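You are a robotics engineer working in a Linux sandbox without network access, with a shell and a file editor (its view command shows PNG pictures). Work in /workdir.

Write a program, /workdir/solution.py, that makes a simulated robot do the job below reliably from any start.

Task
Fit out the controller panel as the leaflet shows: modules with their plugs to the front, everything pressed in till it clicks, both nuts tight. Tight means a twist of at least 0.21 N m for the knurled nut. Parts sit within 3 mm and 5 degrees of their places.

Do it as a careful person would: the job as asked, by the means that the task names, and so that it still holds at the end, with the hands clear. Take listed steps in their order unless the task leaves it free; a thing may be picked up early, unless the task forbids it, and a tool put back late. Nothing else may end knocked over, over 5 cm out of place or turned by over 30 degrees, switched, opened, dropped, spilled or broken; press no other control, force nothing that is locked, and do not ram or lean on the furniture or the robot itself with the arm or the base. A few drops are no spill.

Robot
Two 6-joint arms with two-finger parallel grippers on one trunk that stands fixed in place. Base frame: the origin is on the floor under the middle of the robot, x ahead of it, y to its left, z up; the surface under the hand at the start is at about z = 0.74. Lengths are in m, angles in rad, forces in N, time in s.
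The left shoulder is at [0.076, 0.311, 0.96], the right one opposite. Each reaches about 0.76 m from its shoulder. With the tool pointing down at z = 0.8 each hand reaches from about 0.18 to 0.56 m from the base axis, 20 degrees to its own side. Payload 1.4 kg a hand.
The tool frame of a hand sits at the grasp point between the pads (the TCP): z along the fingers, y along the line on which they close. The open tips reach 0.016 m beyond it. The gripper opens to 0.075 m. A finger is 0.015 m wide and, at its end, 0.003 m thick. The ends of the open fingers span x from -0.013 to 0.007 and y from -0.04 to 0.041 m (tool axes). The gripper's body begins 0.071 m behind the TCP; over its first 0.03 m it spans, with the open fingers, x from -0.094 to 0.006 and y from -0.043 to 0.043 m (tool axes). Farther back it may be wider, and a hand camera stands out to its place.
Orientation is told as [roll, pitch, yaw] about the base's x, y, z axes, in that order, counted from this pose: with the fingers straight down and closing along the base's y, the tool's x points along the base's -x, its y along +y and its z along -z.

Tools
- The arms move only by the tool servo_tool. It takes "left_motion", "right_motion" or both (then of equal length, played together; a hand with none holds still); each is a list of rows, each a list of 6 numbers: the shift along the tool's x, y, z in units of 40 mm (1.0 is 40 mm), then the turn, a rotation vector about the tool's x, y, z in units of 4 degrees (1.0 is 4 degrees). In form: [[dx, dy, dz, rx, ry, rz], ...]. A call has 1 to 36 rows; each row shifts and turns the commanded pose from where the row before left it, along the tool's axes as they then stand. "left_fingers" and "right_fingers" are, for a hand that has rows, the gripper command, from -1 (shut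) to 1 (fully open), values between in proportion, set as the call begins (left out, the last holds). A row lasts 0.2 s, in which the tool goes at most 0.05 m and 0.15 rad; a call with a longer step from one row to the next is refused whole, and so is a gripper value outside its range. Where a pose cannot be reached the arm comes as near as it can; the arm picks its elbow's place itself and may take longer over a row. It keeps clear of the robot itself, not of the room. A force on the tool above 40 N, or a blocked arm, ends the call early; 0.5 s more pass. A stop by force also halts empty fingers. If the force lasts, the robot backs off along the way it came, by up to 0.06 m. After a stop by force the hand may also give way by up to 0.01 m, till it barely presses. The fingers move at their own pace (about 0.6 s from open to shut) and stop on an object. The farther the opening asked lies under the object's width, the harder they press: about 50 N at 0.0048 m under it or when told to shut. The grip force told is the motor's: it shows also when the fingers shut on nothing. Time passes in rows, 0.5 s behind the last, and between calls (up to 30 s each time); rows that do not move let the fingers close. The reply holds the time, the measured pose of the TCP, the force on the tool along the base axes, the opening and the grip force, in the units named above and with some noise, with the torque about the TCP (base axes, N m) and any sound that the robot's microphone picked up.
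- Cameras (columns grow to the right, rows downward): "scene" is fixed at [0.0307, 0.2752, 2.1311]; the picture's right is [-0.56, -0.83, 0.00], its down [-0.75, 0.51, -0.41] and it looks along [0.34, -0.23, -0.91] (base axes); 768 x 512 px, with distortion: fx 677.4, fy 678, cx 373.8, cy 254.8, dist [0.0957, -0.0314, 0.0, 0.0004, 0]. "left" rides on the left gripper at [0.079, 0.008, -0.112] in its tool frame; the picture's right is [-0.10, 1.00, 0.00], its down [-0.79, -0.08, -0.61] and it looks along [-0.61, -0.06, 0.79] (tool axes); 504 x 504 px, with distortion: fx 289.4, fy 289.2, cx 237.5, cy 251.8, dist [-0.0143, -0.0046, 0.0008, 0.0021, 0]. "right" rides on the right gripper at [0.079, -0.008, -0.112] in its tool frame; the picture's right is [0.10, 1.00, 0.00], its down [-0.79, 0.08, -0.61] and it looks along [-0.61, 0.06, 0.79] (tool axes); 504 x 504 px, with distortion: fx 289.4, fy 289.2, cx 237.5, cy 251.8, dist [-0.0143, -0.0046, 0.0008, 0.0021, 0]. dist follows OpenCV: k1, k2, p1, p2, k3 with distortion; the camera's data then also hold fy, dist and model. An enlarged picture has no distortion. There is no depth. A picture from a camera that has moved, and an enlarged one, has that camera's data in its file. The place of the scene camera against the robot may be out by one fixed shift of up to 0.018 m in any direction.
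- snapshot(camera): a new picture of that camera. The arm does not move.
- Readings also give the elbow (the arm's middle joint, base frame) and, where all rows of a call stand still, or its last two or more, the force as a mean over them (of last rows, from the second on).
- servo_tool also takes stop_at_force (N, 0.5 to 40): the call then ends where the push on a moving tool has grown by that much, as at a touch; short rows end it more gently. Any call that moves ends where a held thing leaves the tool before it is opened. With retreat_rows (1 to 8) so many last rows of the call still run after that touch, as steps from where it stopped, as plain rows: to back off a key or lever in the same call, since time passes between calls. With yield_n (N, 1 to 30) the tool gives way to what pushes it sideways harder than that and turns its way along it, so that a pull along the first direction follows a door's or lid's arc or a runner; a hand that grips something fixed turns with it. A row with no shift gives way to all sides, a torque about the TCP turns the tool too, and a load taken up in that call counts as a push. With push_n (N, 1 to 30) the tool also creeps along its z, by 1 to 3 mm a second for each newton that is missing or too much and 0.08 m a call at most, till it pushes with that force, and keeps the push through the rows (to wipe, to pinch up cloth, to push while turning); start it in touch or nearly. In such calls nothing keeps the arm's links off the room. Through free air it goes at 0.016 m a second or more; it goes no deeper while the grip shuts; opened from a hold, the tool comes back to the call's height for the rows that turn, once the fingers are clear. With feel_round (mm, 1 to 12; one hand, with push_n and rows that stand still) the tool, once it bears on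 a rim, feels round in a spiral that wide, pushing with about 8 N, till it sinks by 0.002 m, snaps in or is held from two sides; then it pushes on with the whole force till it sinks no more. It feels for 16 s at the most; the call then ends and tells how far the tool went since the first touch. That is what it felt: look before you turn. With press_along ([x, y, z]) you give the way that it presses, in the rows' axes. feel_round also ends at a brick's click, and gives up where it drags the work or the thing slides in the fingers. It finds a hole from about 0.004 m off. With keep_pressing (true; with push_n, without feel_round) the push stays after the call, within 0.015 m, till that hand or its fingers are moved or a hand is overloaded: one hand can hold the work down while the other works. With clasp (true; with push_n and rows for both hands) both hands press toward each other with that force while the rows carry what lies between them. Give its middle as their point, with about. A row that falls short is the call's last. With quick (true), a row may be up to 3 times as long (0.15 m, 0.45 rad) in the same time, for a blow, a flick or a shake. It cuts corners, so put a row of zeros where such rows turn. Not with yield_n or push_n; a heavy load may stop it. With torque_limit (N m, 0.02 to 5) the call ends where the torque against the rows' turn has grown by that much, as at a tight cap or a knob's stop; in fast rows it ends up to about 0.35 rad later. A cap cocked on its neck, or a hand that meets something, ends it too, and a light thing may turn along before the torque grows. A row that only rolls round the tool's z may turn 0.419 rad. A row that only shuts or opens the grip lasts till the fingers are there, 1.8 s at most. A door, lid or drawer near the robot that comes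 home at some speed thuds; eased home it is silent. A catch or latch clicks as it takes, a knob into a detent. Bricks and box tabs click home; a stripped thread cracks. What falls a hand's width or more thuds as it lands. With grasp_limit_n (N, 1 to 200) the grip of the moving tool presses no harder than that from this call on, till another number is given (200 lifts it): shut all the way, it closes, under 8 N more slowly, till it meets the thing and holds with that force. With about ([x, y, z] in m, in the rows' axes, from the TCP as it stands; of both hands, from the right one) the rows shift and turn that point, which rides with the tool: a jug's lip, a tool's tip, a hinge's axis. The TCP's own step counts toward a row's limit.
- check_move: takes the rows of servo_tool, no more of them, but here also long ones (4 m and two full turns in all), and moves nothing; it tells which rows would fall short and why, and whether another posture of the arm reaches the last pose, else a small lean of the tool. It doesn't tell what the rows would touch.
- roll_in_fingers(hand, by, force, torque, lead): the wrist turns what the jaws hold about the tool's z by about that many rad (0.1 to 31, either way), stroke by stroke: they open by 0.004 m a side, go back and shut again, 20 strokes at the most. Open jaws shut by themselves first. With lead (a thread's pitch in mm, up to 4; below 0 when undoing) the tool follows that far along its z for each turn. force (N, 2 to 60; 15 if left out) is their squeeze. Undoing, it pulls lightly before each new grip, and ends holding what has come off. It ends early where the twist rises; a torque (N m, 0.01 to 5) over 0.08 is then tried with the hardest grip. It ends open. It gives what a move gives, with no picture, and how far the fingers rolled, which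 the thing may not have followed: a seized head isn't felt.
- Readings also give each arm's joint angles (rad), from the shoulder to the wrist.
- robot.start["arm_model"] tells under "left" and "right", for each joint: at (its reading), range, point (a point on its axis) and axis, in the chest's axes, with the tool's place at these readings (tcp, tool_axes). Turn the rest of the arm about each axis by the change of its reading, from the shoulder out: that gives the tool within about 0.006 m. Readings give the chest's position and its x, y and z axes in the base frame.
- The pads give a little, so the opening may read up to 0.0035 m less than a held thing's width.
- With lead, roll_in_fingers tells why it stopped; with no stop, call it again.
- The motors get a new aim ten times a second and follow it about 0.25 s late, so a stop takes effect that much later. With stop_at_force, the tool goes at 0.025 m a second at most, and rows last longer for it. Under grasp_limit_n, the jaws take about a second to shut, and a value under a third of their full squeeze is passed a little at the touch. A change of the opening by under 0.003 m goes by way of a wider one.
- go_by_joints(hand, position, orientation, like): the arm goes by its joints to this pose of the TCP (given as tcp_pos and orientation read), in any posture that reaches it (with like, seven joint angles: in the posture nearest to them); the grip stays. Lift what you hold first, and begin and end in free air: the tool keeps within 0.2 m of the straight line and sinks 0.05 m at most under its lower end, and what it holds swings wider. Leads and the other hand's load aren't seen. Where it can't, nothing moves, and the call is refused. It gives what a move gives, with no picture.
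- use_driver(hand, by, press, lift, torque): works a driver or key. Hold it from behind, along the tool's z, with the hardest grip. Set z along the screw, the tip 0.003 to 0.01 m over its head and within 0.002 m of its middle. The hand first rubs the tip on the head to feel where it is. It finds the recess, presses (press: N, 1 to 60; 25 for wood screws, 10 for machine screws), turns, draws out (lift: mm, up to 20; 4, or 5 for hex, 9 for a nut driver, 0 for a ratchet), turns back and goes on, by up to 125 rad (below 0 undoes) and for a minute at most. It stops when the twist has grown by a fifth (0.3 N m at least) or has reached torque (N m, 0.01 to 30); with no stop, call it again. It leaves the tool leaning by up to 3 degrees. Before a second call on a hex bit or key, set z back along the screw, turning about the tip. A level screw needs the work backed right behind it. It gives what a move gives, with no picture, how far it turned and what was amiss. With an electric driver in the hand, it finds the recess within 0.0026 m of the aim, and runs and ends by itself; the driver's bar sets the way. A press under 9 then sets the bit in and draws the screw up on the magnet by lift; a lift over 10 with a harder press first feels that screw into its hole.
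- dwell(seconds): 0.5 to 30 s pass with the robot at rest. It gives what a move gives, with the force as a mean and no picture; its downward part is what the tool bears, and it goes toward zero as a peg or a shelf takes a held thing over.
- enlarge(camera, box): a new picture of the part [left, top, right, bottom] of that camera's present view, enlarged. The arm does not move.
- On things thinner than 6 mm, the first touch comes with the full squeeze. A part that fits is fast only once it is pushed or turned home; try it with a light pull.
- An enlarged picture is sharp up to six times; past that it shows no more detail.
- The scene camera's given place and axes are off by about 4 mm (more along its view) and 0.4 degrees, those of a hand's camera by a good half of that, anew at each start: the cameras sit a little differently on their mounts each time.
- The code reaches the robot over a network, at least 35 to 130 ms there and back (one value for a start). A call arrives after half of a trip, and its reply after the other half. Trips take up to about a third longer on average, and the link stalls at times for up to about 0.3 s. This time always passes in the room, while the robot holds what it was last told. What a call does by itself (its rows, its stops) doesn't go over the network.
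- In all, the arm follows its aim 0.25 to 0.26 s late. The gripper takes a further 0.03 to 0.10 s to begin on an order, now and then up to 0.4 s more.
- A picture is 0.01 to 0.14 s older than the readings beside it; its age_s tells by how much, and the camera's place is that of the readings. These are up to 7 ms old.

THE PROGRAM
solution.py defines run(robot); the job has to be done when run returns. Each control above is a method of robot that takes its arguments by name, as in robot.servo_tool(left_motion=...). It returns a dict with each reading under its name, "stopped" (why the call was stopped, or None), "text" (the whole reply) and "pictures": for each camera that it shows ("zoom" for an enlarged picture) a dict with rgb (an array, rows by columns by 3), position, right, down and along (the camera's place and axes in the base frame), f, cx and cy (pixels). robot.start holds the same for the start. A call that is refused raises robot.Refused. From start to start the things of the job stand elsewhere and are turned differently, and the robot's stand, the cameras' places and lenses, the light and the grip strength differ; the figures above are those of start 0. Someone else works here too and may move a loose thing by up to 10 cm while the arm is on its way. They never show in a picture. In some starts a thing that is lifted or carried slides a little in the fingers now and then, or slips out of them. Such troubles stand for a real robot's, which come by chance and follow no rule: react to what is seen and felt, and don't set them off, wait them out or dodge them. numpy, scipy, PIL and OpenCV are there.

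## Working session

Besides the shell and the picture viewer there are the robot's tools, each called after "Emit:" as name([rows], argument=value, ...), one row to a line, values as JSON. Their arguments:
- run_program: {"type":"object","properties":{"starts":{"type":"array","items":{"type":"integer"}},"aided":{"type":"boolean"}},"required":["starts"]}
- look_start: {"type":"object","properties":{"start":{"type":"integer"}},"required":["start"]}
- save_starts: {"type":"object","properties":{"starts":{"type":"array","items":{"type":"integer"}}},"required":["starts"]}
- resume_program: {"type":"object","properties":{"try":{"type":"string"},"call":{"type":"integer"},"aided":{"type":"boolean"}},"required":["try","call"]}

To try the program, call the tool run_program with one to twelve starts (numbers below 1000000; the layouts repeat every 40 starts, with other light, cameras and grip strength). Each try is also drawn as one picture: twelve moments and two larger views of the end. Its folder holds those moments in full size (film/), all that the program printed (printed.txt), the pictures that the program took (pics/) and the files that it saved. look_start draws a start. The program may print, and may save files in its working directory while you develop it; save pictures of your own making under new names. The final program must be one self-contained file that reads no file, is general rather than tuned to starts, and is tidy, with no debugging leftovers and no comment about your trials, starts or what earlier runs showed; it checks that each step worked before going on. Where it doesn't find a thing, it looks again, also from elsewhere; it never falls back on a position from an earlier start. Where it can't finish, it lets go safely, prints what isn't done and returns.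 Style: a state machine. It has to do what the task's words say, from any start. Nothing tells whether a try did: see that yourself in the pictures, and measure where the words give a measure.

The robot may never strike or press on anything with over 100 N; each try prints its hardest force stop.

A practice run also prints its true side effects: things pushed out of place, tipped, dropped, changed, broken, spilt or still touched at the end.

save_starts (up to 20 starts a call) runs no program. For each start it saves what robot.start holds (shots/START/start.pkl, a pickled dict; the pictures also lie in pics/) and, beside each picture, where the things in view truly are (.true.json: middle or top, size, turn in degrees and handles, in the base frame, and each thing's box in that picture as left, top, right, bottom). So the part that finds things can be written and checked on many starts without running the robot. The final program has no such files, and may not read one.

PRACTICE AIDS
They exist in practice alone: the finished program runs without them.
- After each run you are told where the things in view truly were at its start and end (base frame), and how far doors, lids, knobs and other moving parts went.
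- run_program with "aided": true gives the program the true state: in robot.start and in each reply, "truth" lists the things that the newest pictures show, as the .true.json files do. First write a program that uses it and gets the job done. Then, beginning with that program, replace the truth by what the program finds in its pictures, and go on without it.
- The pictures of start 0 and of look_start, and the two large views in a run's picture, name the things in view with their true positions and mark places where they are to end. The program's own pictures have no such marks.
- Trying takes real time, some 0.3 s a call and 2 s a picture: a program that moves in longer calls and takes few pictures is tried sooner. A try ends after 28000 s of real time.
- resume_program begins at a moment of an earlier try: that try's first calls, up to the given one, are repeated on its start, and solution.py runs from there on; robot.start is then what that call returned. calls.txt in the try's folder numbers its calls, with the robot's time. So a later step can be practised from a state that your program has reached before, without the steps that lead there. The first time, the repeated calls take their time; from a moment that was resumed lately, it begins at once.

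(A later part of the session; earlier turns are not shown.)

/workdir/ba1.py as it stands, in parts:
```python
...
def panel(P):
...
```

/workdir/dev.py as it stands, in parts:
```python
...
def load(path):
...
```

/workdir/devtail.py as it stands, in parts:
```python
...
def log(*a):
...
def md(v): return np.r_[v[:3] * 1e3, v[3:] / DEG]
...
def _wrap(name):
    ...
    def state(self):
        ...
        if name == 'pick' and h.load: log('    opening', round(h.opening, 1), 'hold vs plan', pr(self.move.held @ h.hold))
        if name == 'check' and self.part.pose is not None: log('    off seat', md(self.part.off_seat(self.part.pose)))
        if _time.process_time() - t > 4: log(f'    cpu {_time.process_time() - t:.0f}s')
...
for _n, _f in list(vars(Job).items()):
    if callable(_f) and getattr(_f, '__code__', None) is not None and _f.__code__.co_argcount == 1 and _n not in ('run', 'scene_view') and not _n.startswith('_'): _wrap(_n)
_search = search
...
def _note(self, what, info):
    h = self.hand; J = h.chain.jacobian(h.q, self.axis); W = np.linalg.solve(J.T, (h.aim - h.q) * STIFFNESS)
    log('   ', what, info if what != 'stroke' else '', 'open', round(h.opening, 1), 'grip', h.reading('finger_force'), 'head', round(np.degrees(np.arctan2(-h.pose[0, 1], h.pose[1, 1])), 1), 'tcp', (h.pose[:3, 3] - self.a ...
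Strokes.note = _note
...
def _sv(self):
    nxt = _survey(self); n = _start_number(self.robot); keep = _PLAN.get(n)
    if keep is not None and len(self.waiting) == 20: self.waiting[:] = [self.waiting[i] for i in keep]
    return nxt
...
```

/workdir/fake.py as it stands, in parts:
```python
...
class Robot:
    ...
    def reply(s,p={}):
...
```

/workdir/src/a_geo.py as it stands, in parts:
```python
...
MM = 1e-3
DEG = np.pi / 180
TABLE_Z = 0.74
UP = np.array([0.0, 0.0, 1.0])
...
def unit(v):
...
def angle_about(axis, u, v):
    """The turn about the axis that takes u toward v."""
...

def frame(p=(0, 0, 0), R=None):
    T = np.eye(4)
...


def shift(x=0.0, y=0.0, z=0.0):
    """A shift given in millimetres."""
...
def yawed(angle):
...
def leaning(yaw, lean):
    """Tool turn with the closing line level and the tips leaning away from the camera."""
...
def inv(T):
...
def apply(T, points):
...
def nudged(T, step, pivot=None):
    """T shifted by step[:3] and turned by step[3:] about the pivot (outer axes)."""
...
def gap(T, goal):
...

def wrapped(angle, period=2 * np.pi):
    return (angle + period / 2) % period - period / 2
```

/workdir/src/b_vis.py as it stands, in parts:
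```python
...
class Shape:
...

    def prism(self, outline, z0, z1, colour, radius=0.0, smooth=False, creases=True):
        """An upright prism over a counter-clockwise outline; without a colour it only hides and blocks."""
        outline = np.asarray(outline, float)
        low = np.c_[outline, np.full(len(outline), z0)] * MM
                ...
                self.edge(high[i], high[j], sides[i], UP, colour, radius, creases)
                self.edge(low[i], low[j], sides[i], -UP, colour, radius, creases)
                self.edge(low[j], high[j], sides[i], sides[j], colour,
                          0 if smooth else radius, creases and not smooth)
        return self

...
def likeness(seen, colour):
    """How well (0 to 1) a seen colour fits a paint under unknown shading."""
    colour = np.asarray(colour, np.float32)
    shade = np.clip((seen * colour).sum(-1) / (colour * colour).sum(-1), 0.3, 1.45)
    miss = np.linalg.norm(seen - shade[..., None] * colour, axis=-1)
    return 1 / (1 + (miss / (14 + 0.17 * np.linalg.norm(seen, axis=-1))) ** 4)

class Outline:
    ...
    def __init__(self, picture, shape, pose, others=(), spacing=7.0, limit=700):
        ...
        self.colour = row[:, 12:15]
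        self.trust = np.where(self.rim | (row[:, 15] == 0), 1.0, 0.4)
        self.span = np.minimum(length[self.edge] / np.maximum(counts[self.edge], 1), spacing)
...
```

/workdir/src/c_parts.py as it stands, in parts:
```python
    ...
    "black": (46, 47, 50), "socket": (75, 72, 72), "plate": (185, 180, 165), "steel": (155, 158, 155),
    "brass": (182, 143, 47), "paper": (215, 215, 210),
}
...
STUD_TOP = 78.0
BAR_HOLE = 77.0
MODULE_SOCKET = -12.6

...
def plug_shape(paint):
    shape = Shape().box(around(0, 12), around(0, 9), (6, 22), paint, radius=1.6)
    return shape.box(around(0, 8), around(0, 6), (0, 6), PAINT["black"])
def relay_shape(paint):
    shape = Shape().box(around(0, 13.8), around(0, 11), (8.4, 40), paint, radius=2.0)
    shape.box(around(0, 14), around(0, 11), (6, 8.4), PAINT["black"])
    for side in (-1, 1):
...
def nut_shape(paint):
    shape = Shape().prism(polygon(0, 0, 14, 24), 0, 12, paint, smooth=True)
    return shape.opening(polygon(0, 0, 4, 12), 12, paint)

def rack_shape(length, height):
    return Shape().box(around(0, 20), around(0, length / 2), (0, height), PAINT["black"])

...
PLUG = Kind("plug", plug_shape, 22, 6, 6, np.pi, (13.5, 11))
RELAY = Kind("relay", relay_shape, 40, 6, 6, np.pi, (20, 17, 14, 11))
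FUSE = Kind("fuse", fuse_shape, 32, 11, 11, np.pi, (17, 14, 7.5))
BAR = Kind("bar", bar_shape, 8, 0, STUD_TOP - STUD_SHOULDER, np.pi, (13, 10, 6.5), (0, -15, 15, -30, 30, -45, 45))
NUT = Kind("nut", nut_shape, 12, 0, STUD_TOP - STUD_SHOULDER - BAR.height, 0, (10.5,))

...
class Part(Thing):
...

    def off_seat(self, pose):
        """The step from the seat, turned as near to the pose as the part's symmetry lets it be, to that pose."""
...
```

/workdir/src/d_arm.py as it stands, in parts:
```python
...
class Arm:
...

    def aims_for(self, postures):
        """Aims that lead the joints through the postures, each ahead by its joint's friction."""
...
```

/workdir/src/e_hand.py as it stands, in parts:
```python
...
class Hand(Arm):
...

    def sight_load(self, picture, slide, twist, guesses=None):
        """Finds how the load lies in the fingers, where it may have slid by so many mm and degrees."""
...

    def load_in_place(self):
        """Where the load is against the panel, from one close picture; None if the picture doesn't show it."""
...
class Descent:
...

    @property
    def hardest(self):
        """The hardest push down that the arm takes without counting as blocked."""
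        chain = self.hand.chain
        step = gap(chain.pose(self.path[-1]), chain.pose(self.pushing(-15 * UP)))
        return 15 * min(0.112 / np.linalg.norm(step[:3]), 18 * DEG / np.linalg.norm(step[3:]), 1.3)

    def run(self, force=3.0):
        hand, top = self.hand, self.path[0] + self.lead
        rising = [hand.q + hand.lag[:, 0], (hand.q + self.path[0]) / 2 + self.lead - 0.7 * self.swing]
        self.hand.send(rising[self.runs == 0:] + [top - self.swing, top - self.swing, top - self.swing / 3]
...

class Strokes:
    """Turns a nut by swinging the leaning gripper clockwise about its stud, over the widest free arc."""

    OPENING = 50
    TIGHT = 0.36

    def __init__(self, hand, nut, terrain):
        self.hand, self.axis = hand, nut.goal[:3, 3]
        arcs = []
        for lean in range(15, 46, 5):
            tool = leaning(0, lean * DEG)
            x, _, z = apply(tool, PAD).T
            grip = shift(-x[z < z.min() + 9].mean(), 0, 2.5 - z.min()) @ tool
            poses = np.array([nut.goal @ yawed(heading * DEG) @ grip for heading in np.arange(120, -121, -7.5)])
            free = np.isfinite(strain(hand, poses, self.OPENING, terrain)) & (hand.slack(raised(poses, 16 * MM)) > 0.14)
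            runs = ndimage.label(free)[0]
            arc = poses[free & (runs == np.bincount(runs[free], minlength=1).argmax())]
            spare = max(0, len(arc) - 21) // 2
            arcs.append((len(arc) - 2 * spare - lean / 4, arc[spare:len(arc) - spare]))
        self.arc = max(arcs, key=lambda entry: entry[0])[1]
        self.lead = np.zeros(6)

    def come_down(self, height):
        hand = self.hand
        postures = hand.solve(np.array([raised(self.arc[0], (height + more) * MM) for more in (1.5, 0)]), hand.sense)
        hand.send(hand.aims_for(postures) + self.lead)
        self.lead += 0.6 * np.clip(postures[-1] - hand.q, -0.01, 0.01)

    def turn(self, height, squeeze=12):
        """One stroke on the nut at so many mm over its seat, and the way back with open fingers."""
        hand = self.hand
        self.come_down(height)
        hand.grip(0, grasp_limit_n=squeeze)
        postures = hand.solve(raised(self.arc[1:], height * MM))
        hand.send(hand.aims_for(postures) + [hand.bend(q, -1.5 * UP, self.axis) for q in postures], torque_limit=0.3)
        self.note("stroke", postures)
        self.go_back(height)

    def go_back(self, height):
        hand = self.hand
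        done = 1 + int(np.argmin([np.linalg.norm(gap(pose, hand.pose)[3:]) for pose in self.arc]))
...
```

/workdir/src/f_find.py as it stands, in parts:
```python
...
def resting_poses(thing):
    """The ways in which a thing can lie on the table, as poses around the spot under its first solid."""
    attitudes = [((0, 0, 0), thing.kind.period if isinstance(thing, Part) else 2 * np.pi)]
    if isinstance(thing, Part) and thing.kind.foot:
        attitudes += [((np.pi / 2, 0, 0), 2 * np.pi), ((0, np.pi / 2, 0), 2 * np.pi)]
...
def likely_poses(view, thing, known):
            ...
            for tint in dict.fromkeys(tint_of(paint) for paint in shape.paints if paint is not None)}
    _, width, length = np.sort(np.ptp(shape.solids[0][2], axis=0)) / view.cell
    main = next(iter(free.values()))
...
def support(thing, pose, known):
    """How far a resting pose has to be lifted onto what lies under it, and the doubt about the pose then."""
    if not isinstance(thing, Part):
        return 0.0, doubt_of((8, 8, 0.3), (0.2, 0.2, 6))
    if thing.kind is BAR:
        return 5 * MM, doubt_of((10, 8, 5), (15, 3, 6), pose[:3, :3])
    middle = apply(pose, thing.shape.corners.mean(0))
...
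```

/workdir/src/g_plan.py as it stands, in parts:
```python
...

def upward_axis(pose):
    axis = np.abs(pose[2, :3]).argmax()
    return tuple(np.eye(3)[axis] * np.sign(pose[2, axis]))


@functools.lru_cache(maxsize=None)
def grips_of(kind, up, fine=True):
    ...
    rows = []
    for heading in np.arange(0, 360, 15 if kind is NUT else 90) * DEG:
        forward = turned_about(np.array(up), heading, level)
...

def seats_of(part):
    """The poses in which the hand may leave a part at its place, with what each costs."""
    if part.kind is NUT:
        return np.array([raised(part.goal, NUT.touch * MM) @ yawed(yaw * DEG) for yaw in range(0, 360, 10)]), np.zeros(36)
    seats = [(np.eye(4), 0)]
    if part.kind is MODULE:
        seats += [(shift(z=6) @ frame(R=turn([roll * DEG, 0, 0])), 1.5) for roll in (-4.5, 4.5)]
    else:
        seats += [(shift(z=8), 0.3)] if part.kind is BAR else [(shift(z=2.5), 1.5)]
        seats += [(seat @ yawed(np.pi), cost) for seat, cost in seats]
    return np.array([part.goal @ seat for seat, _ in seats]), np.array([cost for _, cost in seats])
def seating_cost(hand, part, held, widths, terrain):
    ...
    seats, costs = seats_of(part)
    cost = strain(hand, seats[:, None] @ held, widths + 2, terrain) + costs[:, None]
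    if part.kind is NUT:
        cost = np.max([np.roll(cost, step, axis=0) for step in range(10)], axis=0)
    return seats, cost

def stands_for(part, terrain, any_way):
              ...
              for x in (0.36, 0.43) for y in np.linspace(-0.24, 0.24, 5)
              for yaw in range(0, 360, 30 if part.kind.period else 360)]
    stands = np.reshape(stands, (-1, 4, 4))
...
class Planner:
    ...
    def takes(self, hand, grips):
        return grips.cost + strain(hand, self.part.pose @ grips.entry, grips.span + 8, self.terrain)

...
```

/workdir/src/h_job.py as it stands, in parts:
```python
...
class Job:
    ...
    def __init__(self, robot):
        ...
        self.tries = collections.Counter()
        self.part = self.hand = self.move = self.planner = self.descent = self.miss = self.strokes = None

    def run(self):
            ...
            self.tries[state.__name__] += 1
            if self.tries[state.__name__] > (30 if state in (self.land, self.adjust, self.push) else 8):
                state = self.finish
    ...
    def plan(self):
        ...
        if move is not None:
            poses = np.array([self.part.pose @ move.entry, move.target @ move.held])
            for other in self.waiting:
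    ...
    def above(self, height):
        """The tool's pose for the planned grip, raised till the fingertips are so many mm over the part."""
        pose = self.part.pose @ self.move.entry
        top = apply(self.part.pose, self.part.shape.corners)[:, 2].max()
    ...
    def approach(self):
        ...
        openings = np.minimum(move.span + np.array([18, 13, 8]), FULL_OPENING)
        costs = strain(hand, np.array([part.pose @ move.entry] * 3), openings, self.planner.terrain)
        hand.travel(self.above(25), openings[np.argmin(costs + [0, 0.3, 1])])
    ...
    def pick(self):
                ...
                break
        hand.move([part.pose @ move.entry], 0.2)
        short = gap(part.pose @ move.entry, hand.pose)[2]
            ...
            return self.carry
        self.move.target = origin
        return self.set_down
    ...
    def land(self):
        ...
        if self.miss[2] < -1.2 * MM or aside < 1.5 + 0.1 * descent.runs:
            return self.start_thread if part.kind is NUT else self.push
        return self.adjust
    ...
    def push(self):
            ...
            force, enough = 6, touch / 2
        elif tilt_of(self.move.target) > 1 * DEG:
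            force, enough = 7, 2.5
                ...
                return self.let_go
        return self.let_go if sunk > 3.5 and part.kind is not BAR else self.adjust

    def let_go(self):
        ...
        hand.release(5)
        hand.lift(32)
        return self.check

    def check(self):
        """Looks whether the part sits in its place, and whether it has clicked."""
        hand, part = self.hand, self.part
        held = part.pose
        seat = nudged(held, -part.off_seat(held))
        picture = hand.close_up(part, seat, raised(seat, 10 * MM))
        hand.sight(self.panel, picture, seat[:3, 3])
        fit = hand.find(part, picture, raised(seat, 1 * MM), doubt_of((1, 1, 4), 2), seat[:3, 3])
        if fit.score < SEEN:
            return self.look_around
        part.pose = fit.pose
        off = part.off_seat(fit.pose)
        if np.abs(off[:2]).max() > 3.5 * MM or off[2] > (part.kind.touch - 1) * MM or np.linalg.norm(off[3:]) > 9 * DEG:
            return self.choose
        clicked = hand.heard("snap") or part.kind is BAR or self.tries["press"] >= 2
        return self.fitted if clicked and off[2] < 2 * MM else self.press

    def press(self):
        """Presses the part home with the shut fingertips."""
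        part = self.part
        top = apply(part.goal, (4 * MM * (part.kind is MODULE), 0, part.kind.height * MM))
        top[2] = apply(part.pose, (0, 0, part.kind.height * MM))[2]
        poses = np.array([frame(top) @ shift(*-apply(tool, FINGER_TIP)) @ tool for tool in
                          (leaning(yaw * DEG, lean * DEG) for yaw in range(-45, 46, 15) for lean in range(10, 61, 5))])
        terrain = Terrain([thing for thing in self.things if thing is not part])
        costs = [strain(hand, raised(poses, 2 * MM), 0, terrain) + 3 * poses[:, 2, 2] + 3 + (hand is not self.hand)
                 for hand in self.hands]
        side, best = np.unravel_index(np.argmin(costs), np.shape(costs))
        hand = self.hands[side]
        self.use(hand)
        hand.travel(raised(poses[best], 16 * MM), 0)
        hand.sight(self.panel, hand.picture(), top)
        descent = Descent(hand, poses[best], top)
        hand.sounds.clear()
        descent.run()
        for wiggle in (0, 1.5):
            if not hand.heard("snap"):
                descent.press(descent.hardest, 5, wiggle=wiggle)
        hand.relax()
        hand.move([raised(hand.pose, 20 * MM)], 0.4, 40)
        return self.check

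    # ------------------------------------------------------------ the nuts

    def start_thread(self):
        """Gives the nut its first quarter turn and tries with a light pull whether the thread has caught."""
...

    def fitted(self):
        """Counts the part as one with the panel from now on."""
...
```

View /workdir/v/a.png

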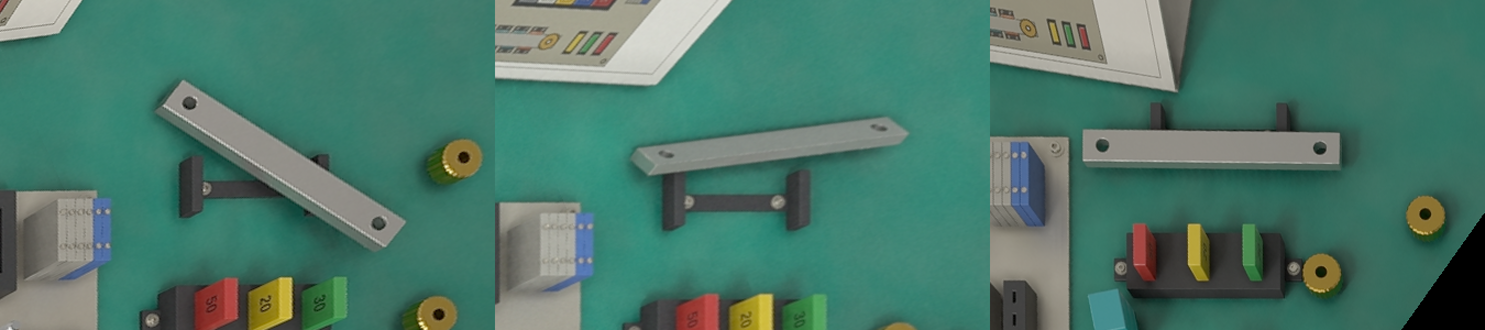

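```bash
cd /workdir; cat > ed.py <<'E'
def rep(path, *pairs):
    s=open('/workdir/'+path).read()
    for a,b in zip(pairs[::2],pairs[1::2]):
        assert s.count(a)==1,(path,s.count(a),a[:70]); s=s.replace(a,b)
    open('/workdir/'+path,'w').write(s)
def cut(path,a,b,new):
    s=open('/workdir/'+path).read(); assert s.count(a)==1,(s.count(a),a); i=s.index(a); j=len(s) if b is None else s.index(b,i+1)
    open('/workdir/'+path,'w').write(s[:i]+new+s[j:])
E
python - <<'E'
from ed import *
rep('src/b_vis.py',
'''    def prism(self, outline, z0, z1, colour, radius=0.0, smooth=False, creases=True):
        """An upright prism over a counter-clockwise outline; without a colour it only hides and blocks."""
''','''    def prism(self, outline, z0, z1, colour, radius=0.0, smooth=False, creases=True, flanks=None):
        """An upright prism over a counter-clockwise outline; without a colour it only hides and blocks."""
        flanks = flanks or colour
''',
"sides[i], -UP, colour, radius, creases)","sides[i], -UP, flanks, radius, creases)",
"sides[i], sides[j], colour,\n","sides[i], sides[j], flanks,\n",
'''    """How well (0 to 1) a seen colour fits a paint under unknown shading."""
    colour = np.asarray(colour, np.float32)
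    shade = np.clip((seen * colour).sum(-1) / (colour * colour).sum(-1), 0.3, 1.45)
''','''    """How well (0 to 1) a seen colour fits a paint under unknown shading. A mirror may show any colour."""
    colour = np.asarray(colour, np.float32)
    shade = np.clip((seen * colour).sum(-1) / ((colour * colour).sum(-1) + 1), 0.3, 1.45)
''',
"    return 1 / (1 + (miss / (14 + 0.17 * np.linalg.norm(seen, axis=-1))) ** 4)","    return np.where(colour.any(-1), 1 / (1 + (miss / (14 + 0.17 * np.linalg.norm(seen, axis=-1))) ** 4), 0.7)",
"self.trust = np.where(self.rim | (row[:, 15] == 0), 1.0, 0.4)","self.trust = np.where((self.rim | (row[:, 15] == 0)) & self.colour.any(1), 1.0, 0.4)")
rep('src/c_parts.py',
'"paper": (215, 215, 210),','"mirror": (0, 0, 0),',
'''    shape = Shape().box(around(0, 13.8), around(0, 11), (8.4, 40), paint, radius=2.0)
    shape.box(around(0, 14), around(0, 11), (6, 8.4), PAINT["black"])''','''    shape = Shape().box(around(0, 14), around(0, 11), (8.6, 40), paint, radius=1.3)
    shape.box(around(0, 14), around(0, 11), (6, 8.6), PAINT["black"])''',
"(6, 22), paint, radius=1.6)","(6, 21.8), paint, radius=1.0)",
'''    shape = Shape().prism(polygon(0, 0, 14, 24), 0, 12, paint, smooth=True)
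    return shape.opening(polygon(0, 0, 4, 12), 12, paint)''','''    shape = Shape().prism(polygon(0, 0, 13.8, 24), 5.3, 15.7, paint, 0.8, smooth=True, flanks=PAINT["mirror"])
    shape.prism(polygon(0, 0, 8, 12), 0, 5.3, None)
    return shape.opening(polygon(0, 0, 4.2, 12), 15.7, paint)''',
'''    return Shape().box(around(0, 20), around(0, length / 2), (0, height), PAINT["black"])''','''    shape = Shape().box(around(0, 20), around(0, length / 2), (0, height), PAINT["black"])
    for side in (-1, 1):
        shape.box(around(0, 7), sorted((side * length / 2, side * (length / 2 + 11))), (0, 3), PAINT["black"])
    return shape''',
'relay_shape, 40, 6, 6,','relay_shape, 40, 5.6, 6,',
'NUT = Kind("nut", nut_shape, 12, 0, STUD_TOP - STUD_SHOULDER - BAR.height, 0, (10.5,))','NUT = Kind("nut", nut_shape, 15.7, 0, STUD_TOP - STUD_SHOULDER - BAR.height, 0, (12.5, 10))',
'''    def off_seat(self, pose):''','''    @property
    def footing(self):
        """Its pose as it would be if it lay level."""
        up = self.pose[:3, :3] @ upward_axis(self.pose)
        middle = apply(self.pose, self.shape.solids[0][2].mean(0))
        level = nudged(self.pose, np.r_[0, 0, 0, turn_between(up, UP)], middle)
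        low = [apply(pose, self.shape.corners)[:, 2].min() for pose in (self.pose, level)]
        return raised(level, max(low[0], TABLE_Z) - low[1])

    def off_seat(self, pose):''')
rep('src/a_geo.py','''def frame(p=''','''def turn_between(u, v):
    axis = unit(np.cross(u, v))
    return axis * angle_about(axis, u, v)


def frame(p=''','''def wrapped(''','''def upward_axis(T):
    axis = np.abs(T[2, :3]).argmax()
    return tuple(np.eye(3)[axis] * np.sign(T[2, axis]))


def wrapped(''')
rep('src/g_plan.py','''def upward_axis(pose):
    axis = np.abs(pose[2, :3]).argmax()
    return tuple(np.eye(3)[axis] * np.sign(pose[2, axis]))


''','',
"self.part.pose @ grips.entry","self.part.footing @ grips.entry",
'''    if part.kind is NUT:
        return np.array([raised(part.goal, NUT.touch * MM) @ yawed(yaw * DEG) for yaw in range(0, 360, 10)]), np.zeros(36)
    seats = [(np.eye(4), 0)]
    if part.kind is MODULE:''','''    seats = [(shift(z=NUT_START if part.kind is NUT else 0), 0)]
    if part.kind is MODULE:''',
'''    else:
        seats += [(shift(z=8), 0.3)]''','''    elif part.kind is not NUT:
        seats += [(shift(z=8), 0.3)]''',
'''    cost = strain(hand, seats[:, None] @ held, widths + 2, terrain) + costs[:, None]
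    if part.kind is NUT:
        cost = np.max([np.roll(cost, step, axis=0) for step in range(10)], axis=0)
    return seats, cost''','''    return seats, strain(hand, seats[:, None] @ held, widths + 2, terrain) + costs[:, None]''',
'''def seats_of(part):
    """The poses in which the hand may leave a part at its place, with what each costs."""
    seats = [(shift(z=NUT_START if part.kind is NUT else 0), 0)]
''','''def seats_of(part):
    """The poses in which the hand may leave a part at its place, with what each costs."""
    if part.kind is NUT:
        return np.array([part.goal @ shift(z=THREAD_START) @ yawed(yaw * DEG) for yaw in range(0, 360, 15)]), np.zeros(24)
    seats = [(np.eye(4), 0)]
''',"    elif part.kind is not NUT:\n","    else:\n",
'''              for yaw in range(0, 360, 30 if part.kind.period else 360)]''','''              for yaw in range(0, 360, 30)]''',
'''    for heading in np.arange(0, 360, 15 if kind is NUT else 90) * DEG:''','''    for heading in np.arange(0, 360, 90 if kind is not NUT else 15 if fine else 360) * DEG:''')
rep('src/c_parts.py',"BAR_HOLE = 77.0\n","THREAD_START = 7.0\nBAR_HOLE = 77.0\n")
cut('src/e_hand.py','    def sight_load(','    def load_in_place','''    def sight_load(self, picture, slide, twist):
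        """Finds how the load lies in the fingers, where it may have slid by so many mm and degrees.
        Where the opening is no wider than the load, its sides lie flat on the pads."""
        body = self.load.shape.solids[0][2]
        axis = self.hold[:3, np.abs(self.hold[1, :3]).argmax()]
        flat = nudged(self.hold, np.r_[0, 0, 0, turn_between(axis * np.sign(axis[1]), np.eye(3)[1])], np.zeros(3))
        sides = apply(flat, body)[:, 1]
        pose = self.pose
        if self.opening < np.ptp(sides) / MM + 0.3:
            hold, doubt = frame((0, -sides.mean(), 0)) @ flat, doubt_of((slide, 0.6, slide), (0.7, twist, 0.7), pose[:3, :3])
        else:
            hold, doubt = self.hold, doubt_of((slide, 1.5, slide), 2 * twist, pose[:3, :3])
        fit = self.find(self.load, picture, pose @ hold, doubt, pose[:3, 3])
        if fit.score > SEEN:
            self.hold = inv(pose) @ fit.pose
        return fit.score > SEEN

''')
cut('src/e_hand.py','    @property\n    def hardest','    def run(self, force','''    @property
    def hardest(self):
        return self.hand.hardest(self.path[-1], self.point)

''')
rep('src/d_arm.py','''    def aims_for(self''','''    def hardest(self, q, point):
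        """The hardest push down at a point that the arm gives without counting as blocked."""
        step = gap(self.chain.pose(q), self.chain.pose(q + self.bend(q, -15 * UP, point)))
        return 15 * min(0.107 / np.linalg.norm(step[:3]), 17.3 * DEG / np.linalg.norm(step[3:]), 1.3)

    def aims_for(self''')
cut('src/e_hand.py','class Strokes:',None,'''class Strokes:
    """Turns a nut by swinging the leaning gripper clockwise about its stud, over the widest free arc."""

    OPENING = 48

    def __init__(self, hands, nut, terrain):
        self.axis = nut.goal[:3, 3]
        arcs = []
        for hand, lean in itertools.product(hands, range(15, 46, 5)):
            tool = leaning(0, lean * DEG)
            x, _, z = apply(tool, PAD).T
            grip = shift(-x[np.abs(z - z.min() - 7) < 5].mean(), 0, 3.5 - z.min()) @ tool
            poses = np.array([nut.goal @ yawed(heading * DEG) @ grip for heading in np.arange(120, -121, -7.5)])
            free = np.isfinite(strain(hand, poses, self.OPENING, terrain)) & (hand.slack(raised(poses, 9 * MM)) > 0.14)
            runs = ndimage.label(free)[0]
            arc = poses[free & (runs == np.bincount(runs[free], minlength=1).argmax())]
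            spare = max(0, len(arc) - 21) // 2
            arcs.append((len(arc) - 2 * spare - lean / 4, hand, arc[spare:len(arc) - spare]))
        _, self.hand, self.arc = max(arcs, key=lambda entry: entry[0])
        self.lead = np.zeros(6)

    def start(self, height):
        return raised(self.arc[0], height * MM)

    def turn(self, height, squeeze=12):
        """One stroke on the nut at so many mm over its seat."""
        hand = self.hand
        postures = hand.solve(raised(self.arc[1:], height * MM))
        aims = hand.aims_for(postures) + [hand.bend(q, -1.5 * UP, self.axis) for q in postures]
        hand.send([hand.aim, *aims], 0, grasp_limit_n=squeeze, torque_limit=0.3)
        self.note("stroke", postures)

    def go_back(self, height):
        """Opens the fingers and swings them back to the start of the arc."""
        hand = self.hand
        done = 1 + int(np.argmin([np.linalg.norm(gap(pose, hand.pose)[3:]) for pose in self.arc]))
        back = [*raised(self.arc[:done][::-1], (height + 3) * MM), self.start(height + 1.5), self.start(height)]
        postures = hand.solve(np.array(back))
        aims = hand.aims_for(postures) + np.linspace(0, 1, len(back))[:, None] * self.lead
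        hand.send([hand.aim, *aims], self.OPENING, grasp_limit_n=200)
        self.lead += 0.6 * np.clip(postures[-1] - hand.q, -0.01, 0.01)

    def note(self, *what):
        pass

    def tighten(self, height):
        hand = self.hand
        hand.grip(0)
        for torque in _TORQUES:
            for _ in range(12):
                before = hand.pose
                hand.send([hand.q + hand.lag[:, 0] + hand.bend(hand.q, (0, 0, 0), self.axis, -torque * UP)] * 2)
                self.note("tighten", torque)
                if gap(before, hand.pose)[5] > -0.25 * DEG or hand.reply.get("heard"):
                    break
            if hand.reply.get("heard") or gap(self.arc[-1], hand.pose)[5] < 0:
                break
        hand.relax()
        hand.grip(self.OPENING)
''')
cut('src/h_job.py','    def start_thread(self):','    def fitted(self):','''    def measure_nut(self):
        """How many mm the nut stands over its seat; None where it isn't seen on its stud."""
        hand, part = self.hand, self.part
        picture = hand.close_up(part, part.pose, part.goal)
        hand.sight(self.panel, picture, part.pose[:3, 3])
        fit = hand.find(part, picture, part.pose, doubt_of((0.7, 0.7, 2.5), 1), part.pose[:3, 3])
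        if fit.score < SEEN:
            return None
        part.pose = raised(part.goal, fit.pose[2, 3] - part.goal[2, 3])
        return (part.pose[2, 3] - part.goal[2, 3]) / MM

    def reach_nut(self):
        """Brings the open fingers around the nut on its stud."""
        part = self.part
        part.pose = raised(part.goal, THREAD_START * MM)
        self.strokes = Strokes(self.hands, part, Terrain([thing for thing in self.things if thing is not part]))
        self.use(self.strokes.hand)
        self.hand.travel(self.strokes.start(THREAD_START + 22), Strokes.OPENING)
        height = self.measure_nut()
        if height is None:
            return self.look_around
        self.hand.move([self.strokes.start(height + 6)], 0.3)
        self.hand.sight(self.panel, self.hand.close_up(part, part.pose), part.pose[:3, 3])
        self.hand.move([self.strokes.start(height)], 0.2)
        self.heights = [height]
        return self.screw

    def screw(self):
        """Gives the nut a stroke with a light grip, which slips once the nut is down, and watches it sink."""
        heights = self.heights
        self.strokes.turn(heights[-1])
        self.strokes.go_back(heights[-1])
        height = self.measure_nut()
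        if height is None:
            self.hand.lift(30)
            return self.reach_nut
        heights.append(height)
        if len(heights) > 2 and heights[-3] - height < 0.35 and height < 1.5:
            return self.tighten
        return self.screw

    def tighten(self):
        """Twists the nut with a firm grip till it stands against the torque."""
        self.strokes.tighten(self.heights[-1])
        self.hand.lift(40)
        return self.fitted

''')
cut('src/h_job.py','    def check(self):','    # ------------------------------------------------------------ the nuts','''    def check(self):
        """Looks whether the part sits in its place, and whether it has clicked."""
        hand, part = self.hand, self.part
        seat = nudged(part.pose, -part.off_seat(part.pose))
        picture = hand.close_up(part, seat, raised(seat, 10 * MM))
        hand.sight(self.panel, picture, seat[:3, 3])
        clicked = hand.heard("snap")
        guess = seat if clicked or part.kind is BAR else between(seat, part.pose, 0.8)
        fit = hand.find(part, picture, guess, doubt_of((1, 1, 3), 2), seat[:3, 3])
        if fit.score < SEEN:
            return self.fitted if clicked else self.look_around
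        part.pose = fit.pose
        off = part.off_seat(fit.pose)
        if clicked and off[2] < 4.5 * MM:
            return self.fitted
        if np.abs(off[:2]).max() > 4 * MM or off[2] > (part.kind.touch + 0.5) * MM or np.linalg.norm(off[3:]) > 10 * DEG:
            return self.choose
        return self.fitted if off[2] < 1.5 * MM and (part.kind is BAR or self.tries["press"] >= 3) else self.press

    def press(self):
        """Presses the part home with the shut fingertips, in the posture that lets an arm press hardest."""
        part = self.part
        top = apply(part.goal, (4 * MM * (part.kind is MODULE), 0, 0))
        top[2] = apply(part.pose, (0, 0, part.kind.height * MM))[2]
        poses = np.array([frame(top) @ shift(*-apply(tool, FINGER_TIP)) @ tool for tool in
                          (leaning(yaw * DEG, lean * DEG) for yaw in range(-45, 46, 15) for lean in range(10, 61, 5))])
        terrain = Terrain([thing for thing in self.things if thing is not part])
        costs = [strain(hand, raised(poses, 2 * MM), 0, terrain) + (hand is not self.hand)
                 - [hand.hardest(q, top) for q in hand.solve(poses)] for hand in self.hands]
        side, best = np.unravel_index(np.argmin(costs), np.shape(costs))
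        hand = self.hands[side]
        self.use(hand)
        hand.travel(raised(poses[best], 16 * MM), 0)
        hand.sight(self.panel, hand.picture(), top)
        descent = Descent(hand, poses[best], top)
        hand.sounds.clear()
        descent.run()
        for wiggle in (0, 1.5):
            if not hand.heard("snap"):
                descent.press(descent.hardest, 3, wiggle=wiggle)
        hand.relax()
        hand.move([raised(hand.pose, 20 * MM)], 0.4, 40)
        return self.check

''')
rep('src/h_job.py',
"            return self.start_thread if part.kind is NUT else self.push","            return self.push",
'''        elif tilt_of(self.move.target) > 1 * DEG:''','''        elif part.kind is NUT:
            force, enough = 5, touch - THREAD_START - 1.5
        elif tilt_of(self.move.target) > 1 * DEG:''',
"if sunk > 3.5 and part.kind is not BAR else","if sunk > (3.5 if part.kind.foot else enough - 2.5) else",
'''        hand.lift(32)
        return self.check''','''        hand.lift(32)
        return self.reach_nut if part.kind is NUT else self.check''',
"pose = self.part.pose @ self.move.entry","pose = self.part.footing @ self.move.entry",
"np.array([self.part.pose @ move.entry, move.target","np.array([self.part.footing @ move.entry, move.target",
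"np.array([part.pose @ move.entry] * 3)","np.array([part.footing @ move.entry] * 3)",
"(30 if state in (self.land, self.adjust, self.push) else 8)","(45 if state in (self.land, self.adjust, self.push, self.screw) else 8)",
"= self.miss = self.strokes = None","= self.miss = self.strokes = self.heights = None")
cut('src/h_job.py','        hand.move([part.pose @ move.entry], 0.2)','        self.move.target = origin','''        entry = part.footing @ move.entry
        hand.move([entry], 0.2)
        short = gap(entry, hand.pose)[2]
        if short > 1.5 * MM:
            hand.move([raised(entry, -0.5 * short)], 0.2)
        if gap(entry, hand.pose)[2] > 5 * MM:
            hand.lift(30)
            return self.plan
        slide = (inv(hand.pose) @ entry)[:3, 3] * (1, 0, 1)
        hand.send(hand.aim, 0, still=3)
        if not move.width - 4.5 < hand.opening < move.width + 7:
            hand.grip(min(move.span + 12, FULL_OPENING))
            hand.lift(30)
            return self.look_around
        hand.load, hand.hold = part, frame(slide) @ inv(move.held)
        origin, part.pose = part.footing, None
        hand.lift(45, 0.5)
        picture = hand.close_up(part, hand.pose @ hand.hold)
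        if hand.sight_load(picture, 3, 3) or hand.sight_load(picture, 8, 15):
            return self.carry
''')
rep('src/f_find.py','''    attitudes = [((0, 0, 0), thing.kind.period if isinstance(thing, Part) else 2 * np.pi)]
    if isinstance(thing, Part) and thing.kind.foot:''','''    attitudes = [((0, 0, 0), thing.kind.period if thing.loose else 2 * np.pi)]
    if thing.loose and thing.kind is BAR:
        attitudes += [((30 * DEG, 0, 0), 2 * np.pi)]
    elif thing.loose and thing.kind.foot:''',
'''    _, width, length = np.sort(''','''    if thing.loose and TINTS.index("pale") in free:
        pale = free[TINTS.index("pale")]
        sheets = cv2.morphologyEx(np.uint8(ndimage.binary_fill_holes(pale > 0.4)), cv2.MORPH_OPEN, np.ones((40, 40)))
        pale *= 1 - cv2.dilate(sheets, np.ones((7, 7)))
    _, width, length = np.sort(''',
"    if not isinstance(thing, Part):","    if not thing.loose:",
"return 5 * MM, doubt_of((10, 8, 5), (15, 3, 6), pose[:3, :3])","return 5 * MM * (tilt_of(pose) < 0.1), doubt_of((10, 8, 5), (10, 3, 6), pose[:3, :3])")
rep('devtail.py',"_n not in ('run', 'scene_view')","_n not in ('run', 'scene_view', 'measure_nut')",
"        if name == 'check' and","        if name in ('screw', 'reach_nut') and self.heights: log('    height', round(self.heights[-1], 2), 'start err', md(gap(self.strokes.start(self.heights[-1]), h.pose)))\n        if name == 'check' and",
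"'W', W[:3], (W[3:] * 100).round(), ","",
"    if keep is not None and","    global _TORQUES\n    _TORQUES = (.2, .3, .4, .5, .6, .7, .8, 1.0, 1.2, 1.5, 1.8) if n in _CRACK else (.15, .25, .35, .45)\n    if keep is not None and")
E
cat > sv2.py <<'E'
"""survey against truth, on a run's first scene tiles"""
from sv import *
for run in sys.argv[1:]:
    n=int(run.split('start')[1]);j,view,sc=survey(run);sh=j.panel.pose[:3,3]-[.574,.030,.74]
    print(run,' '.join(f'{t.name.split()[0][:3]}{t.name.split()[-1][0]}:{s*100:.0f}' for t,s in sc.items()))
    o=''
    for t in j.things[1:]:
        if t.pose is None: o+=f' MISSING {t.name};'
        elif not t.loose or 'bar' in t.name: o+=f' {t.name} {((apply(t.pose,[0,0,.004])-sh)*1e3).round()} y{yaw_of(t.pose)/DEG:.0f} t{tilt_of(t.pose)/DEG:.0f};'
    print('    ',o)
E
time python sv2.py 010_start{0,1,2,3,5,6,7,10}
```

```text
010_start0 panp:91 grem:98 whim:92 yelm:95 blum:92 redm:87 plur:75 fusr:62 steb:94 orar:62 tear:67 tear:65 orar:60 yelf:97 gref:98 redf:98 grep:98 whip:98 yelp:98 blup:96 redp:97 bran:88 bran:90 resr:61
      plug rack [481. 326. 744.] y180 t0; fuse rack [ 565. -226.  744.] y-0 t0; rest [ 659. -235.  744.] y-0 t0; steel bar [ 669. -257.  749.] y92 t2;
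010_start1 panp:89 grem:93 whim:93 yelm:84 blum:94 redm:86 plur:67 fusr:49 steb:92 orar:80 tear:80 tear:83 orar:74 yelf:97 gref:98 redf:96 grep:96 whip:97 yelp:94 blup:97 redp:97 bran:82 bran:80 resr:72
      plug rack [478. 324. 744.] y1 t0; fuse rack [ 567. -226.  744.] y1 t0; rest [ 662. -233.  744.] y1 t0; steel bar [ 674. -245.  750.] y53 t5;
010_start2 panp:87 grem:93 whim:75 yelm:87 blum:89 redm:83 plur:75 fusr:76 steb:97 orar:81 tear:73 tear:70 orar:77 yelf:93 gref:99 redf:94 grep:94 whip:60 yelp:82 blup:84 redp:94 bran:89 bran:85 resr:65
      plug rack [479. 325. 744.] y-180 t0; fuse rack [ 566. -227.  744.] y0 t0; rest [ 661. -235.  744.] y-180 t0; steel bar [ 673. -232.  747.] y-86 t5;
010_start3 panp:88 grem:97 whim:84 yelm:83 blum:96 redm:97 plur:73 fusr:72 steb:94 orar:69 tear:70 tear:62 orar:66 yelf:98 gref:97 redf:96 grep:91 whip:98 yelp:96 blup:94 redp:97 bran:86 bran:84 resr:74
      plug rack [482. 323. 744.] y-0 t0; fuse rack [ 564. -226.  744.] y-0 t0; rest [ 659. -235.  744.] y180 t0; steel bar [ 679. -273.  748.] y100 t2;
010_start5 panp:86 grem:83 whim:84 yelm:84 blum:86 redm:80 plur:63 fusr:45 steb:93 orar:75 tear:76 tear:76 orar:74 yelf:95 gref:97 redf:81 grep:95 whip:97 yelp:93 blup:94 redp:51 bran:84 bran:86 resr:52
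      plug rack [481. 324. 744.] y-0 t0; fuse rack [ 564. -226.  744.] y0 t0; rest [ 659. -235.  744.] y-0 t0; MISSING red plug; steel bar [ 668. -260.  750.] y93 t1;
010_start6 panp:88 grem:87 whim:70 yelm:77 blum:89 redm:93 plur:66 fusr:74 steb:93 orar:72 tear:75 tear:9 orar:68 yelf:91 gref:90 redf:94 grep:96 whip:57 yelp:91 blup:84 redp:96 bran:88 bran:87 resr:31
      plug rack [480. 325. 744.] y-180 t0; fuse rack [ 565. -226.  744.] y-0 t0; MISSING rest; MISSING teal relay; steel bar [ 647. -231.  748.] y90 t3;
010_start7 panp:82 grem:96 whim:85 yelm:87 blum:93 redm:96 plur:64 fusr:77 steb:96 orar:80 tear:71 tear:68 orar:69 yelf:99 gref:98 redf:99 grep:90 whip:92 yelp:87 blup:96 redp:95 bran:84 bran:85 resr:92
      plug rack [479. 325. 744.] y-180 t0; fuse rack [ 566. -227.  744.] y0 t0; rest [ 661. -234.  744.] y-180 t0; steel bar [ 676. -256.  750.] y92 t4;
010_start10 panp:91 grem:92 whim:89 yelm:85 blum:93 redm:89 plur:67 fusr:48 steb:95 orar:74 tear:81 tear:77 orar:72 yelf:97 gref:95 redf:91 grep:96 whip:97 yelp:96 blup:96 redp:96 bran:83 bran:84 resr:85
      plug rack [480. 324. 744.] y-180 t0; fuse rack [ 566. -226.  744.] y0 t0; rest [ 660. -234.  744.] y-180 t0; steel bar [ 698. -254.  748.] y97 t32;
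real	2m1.614s
user	1m55.210s
sys	0m2.399s
```

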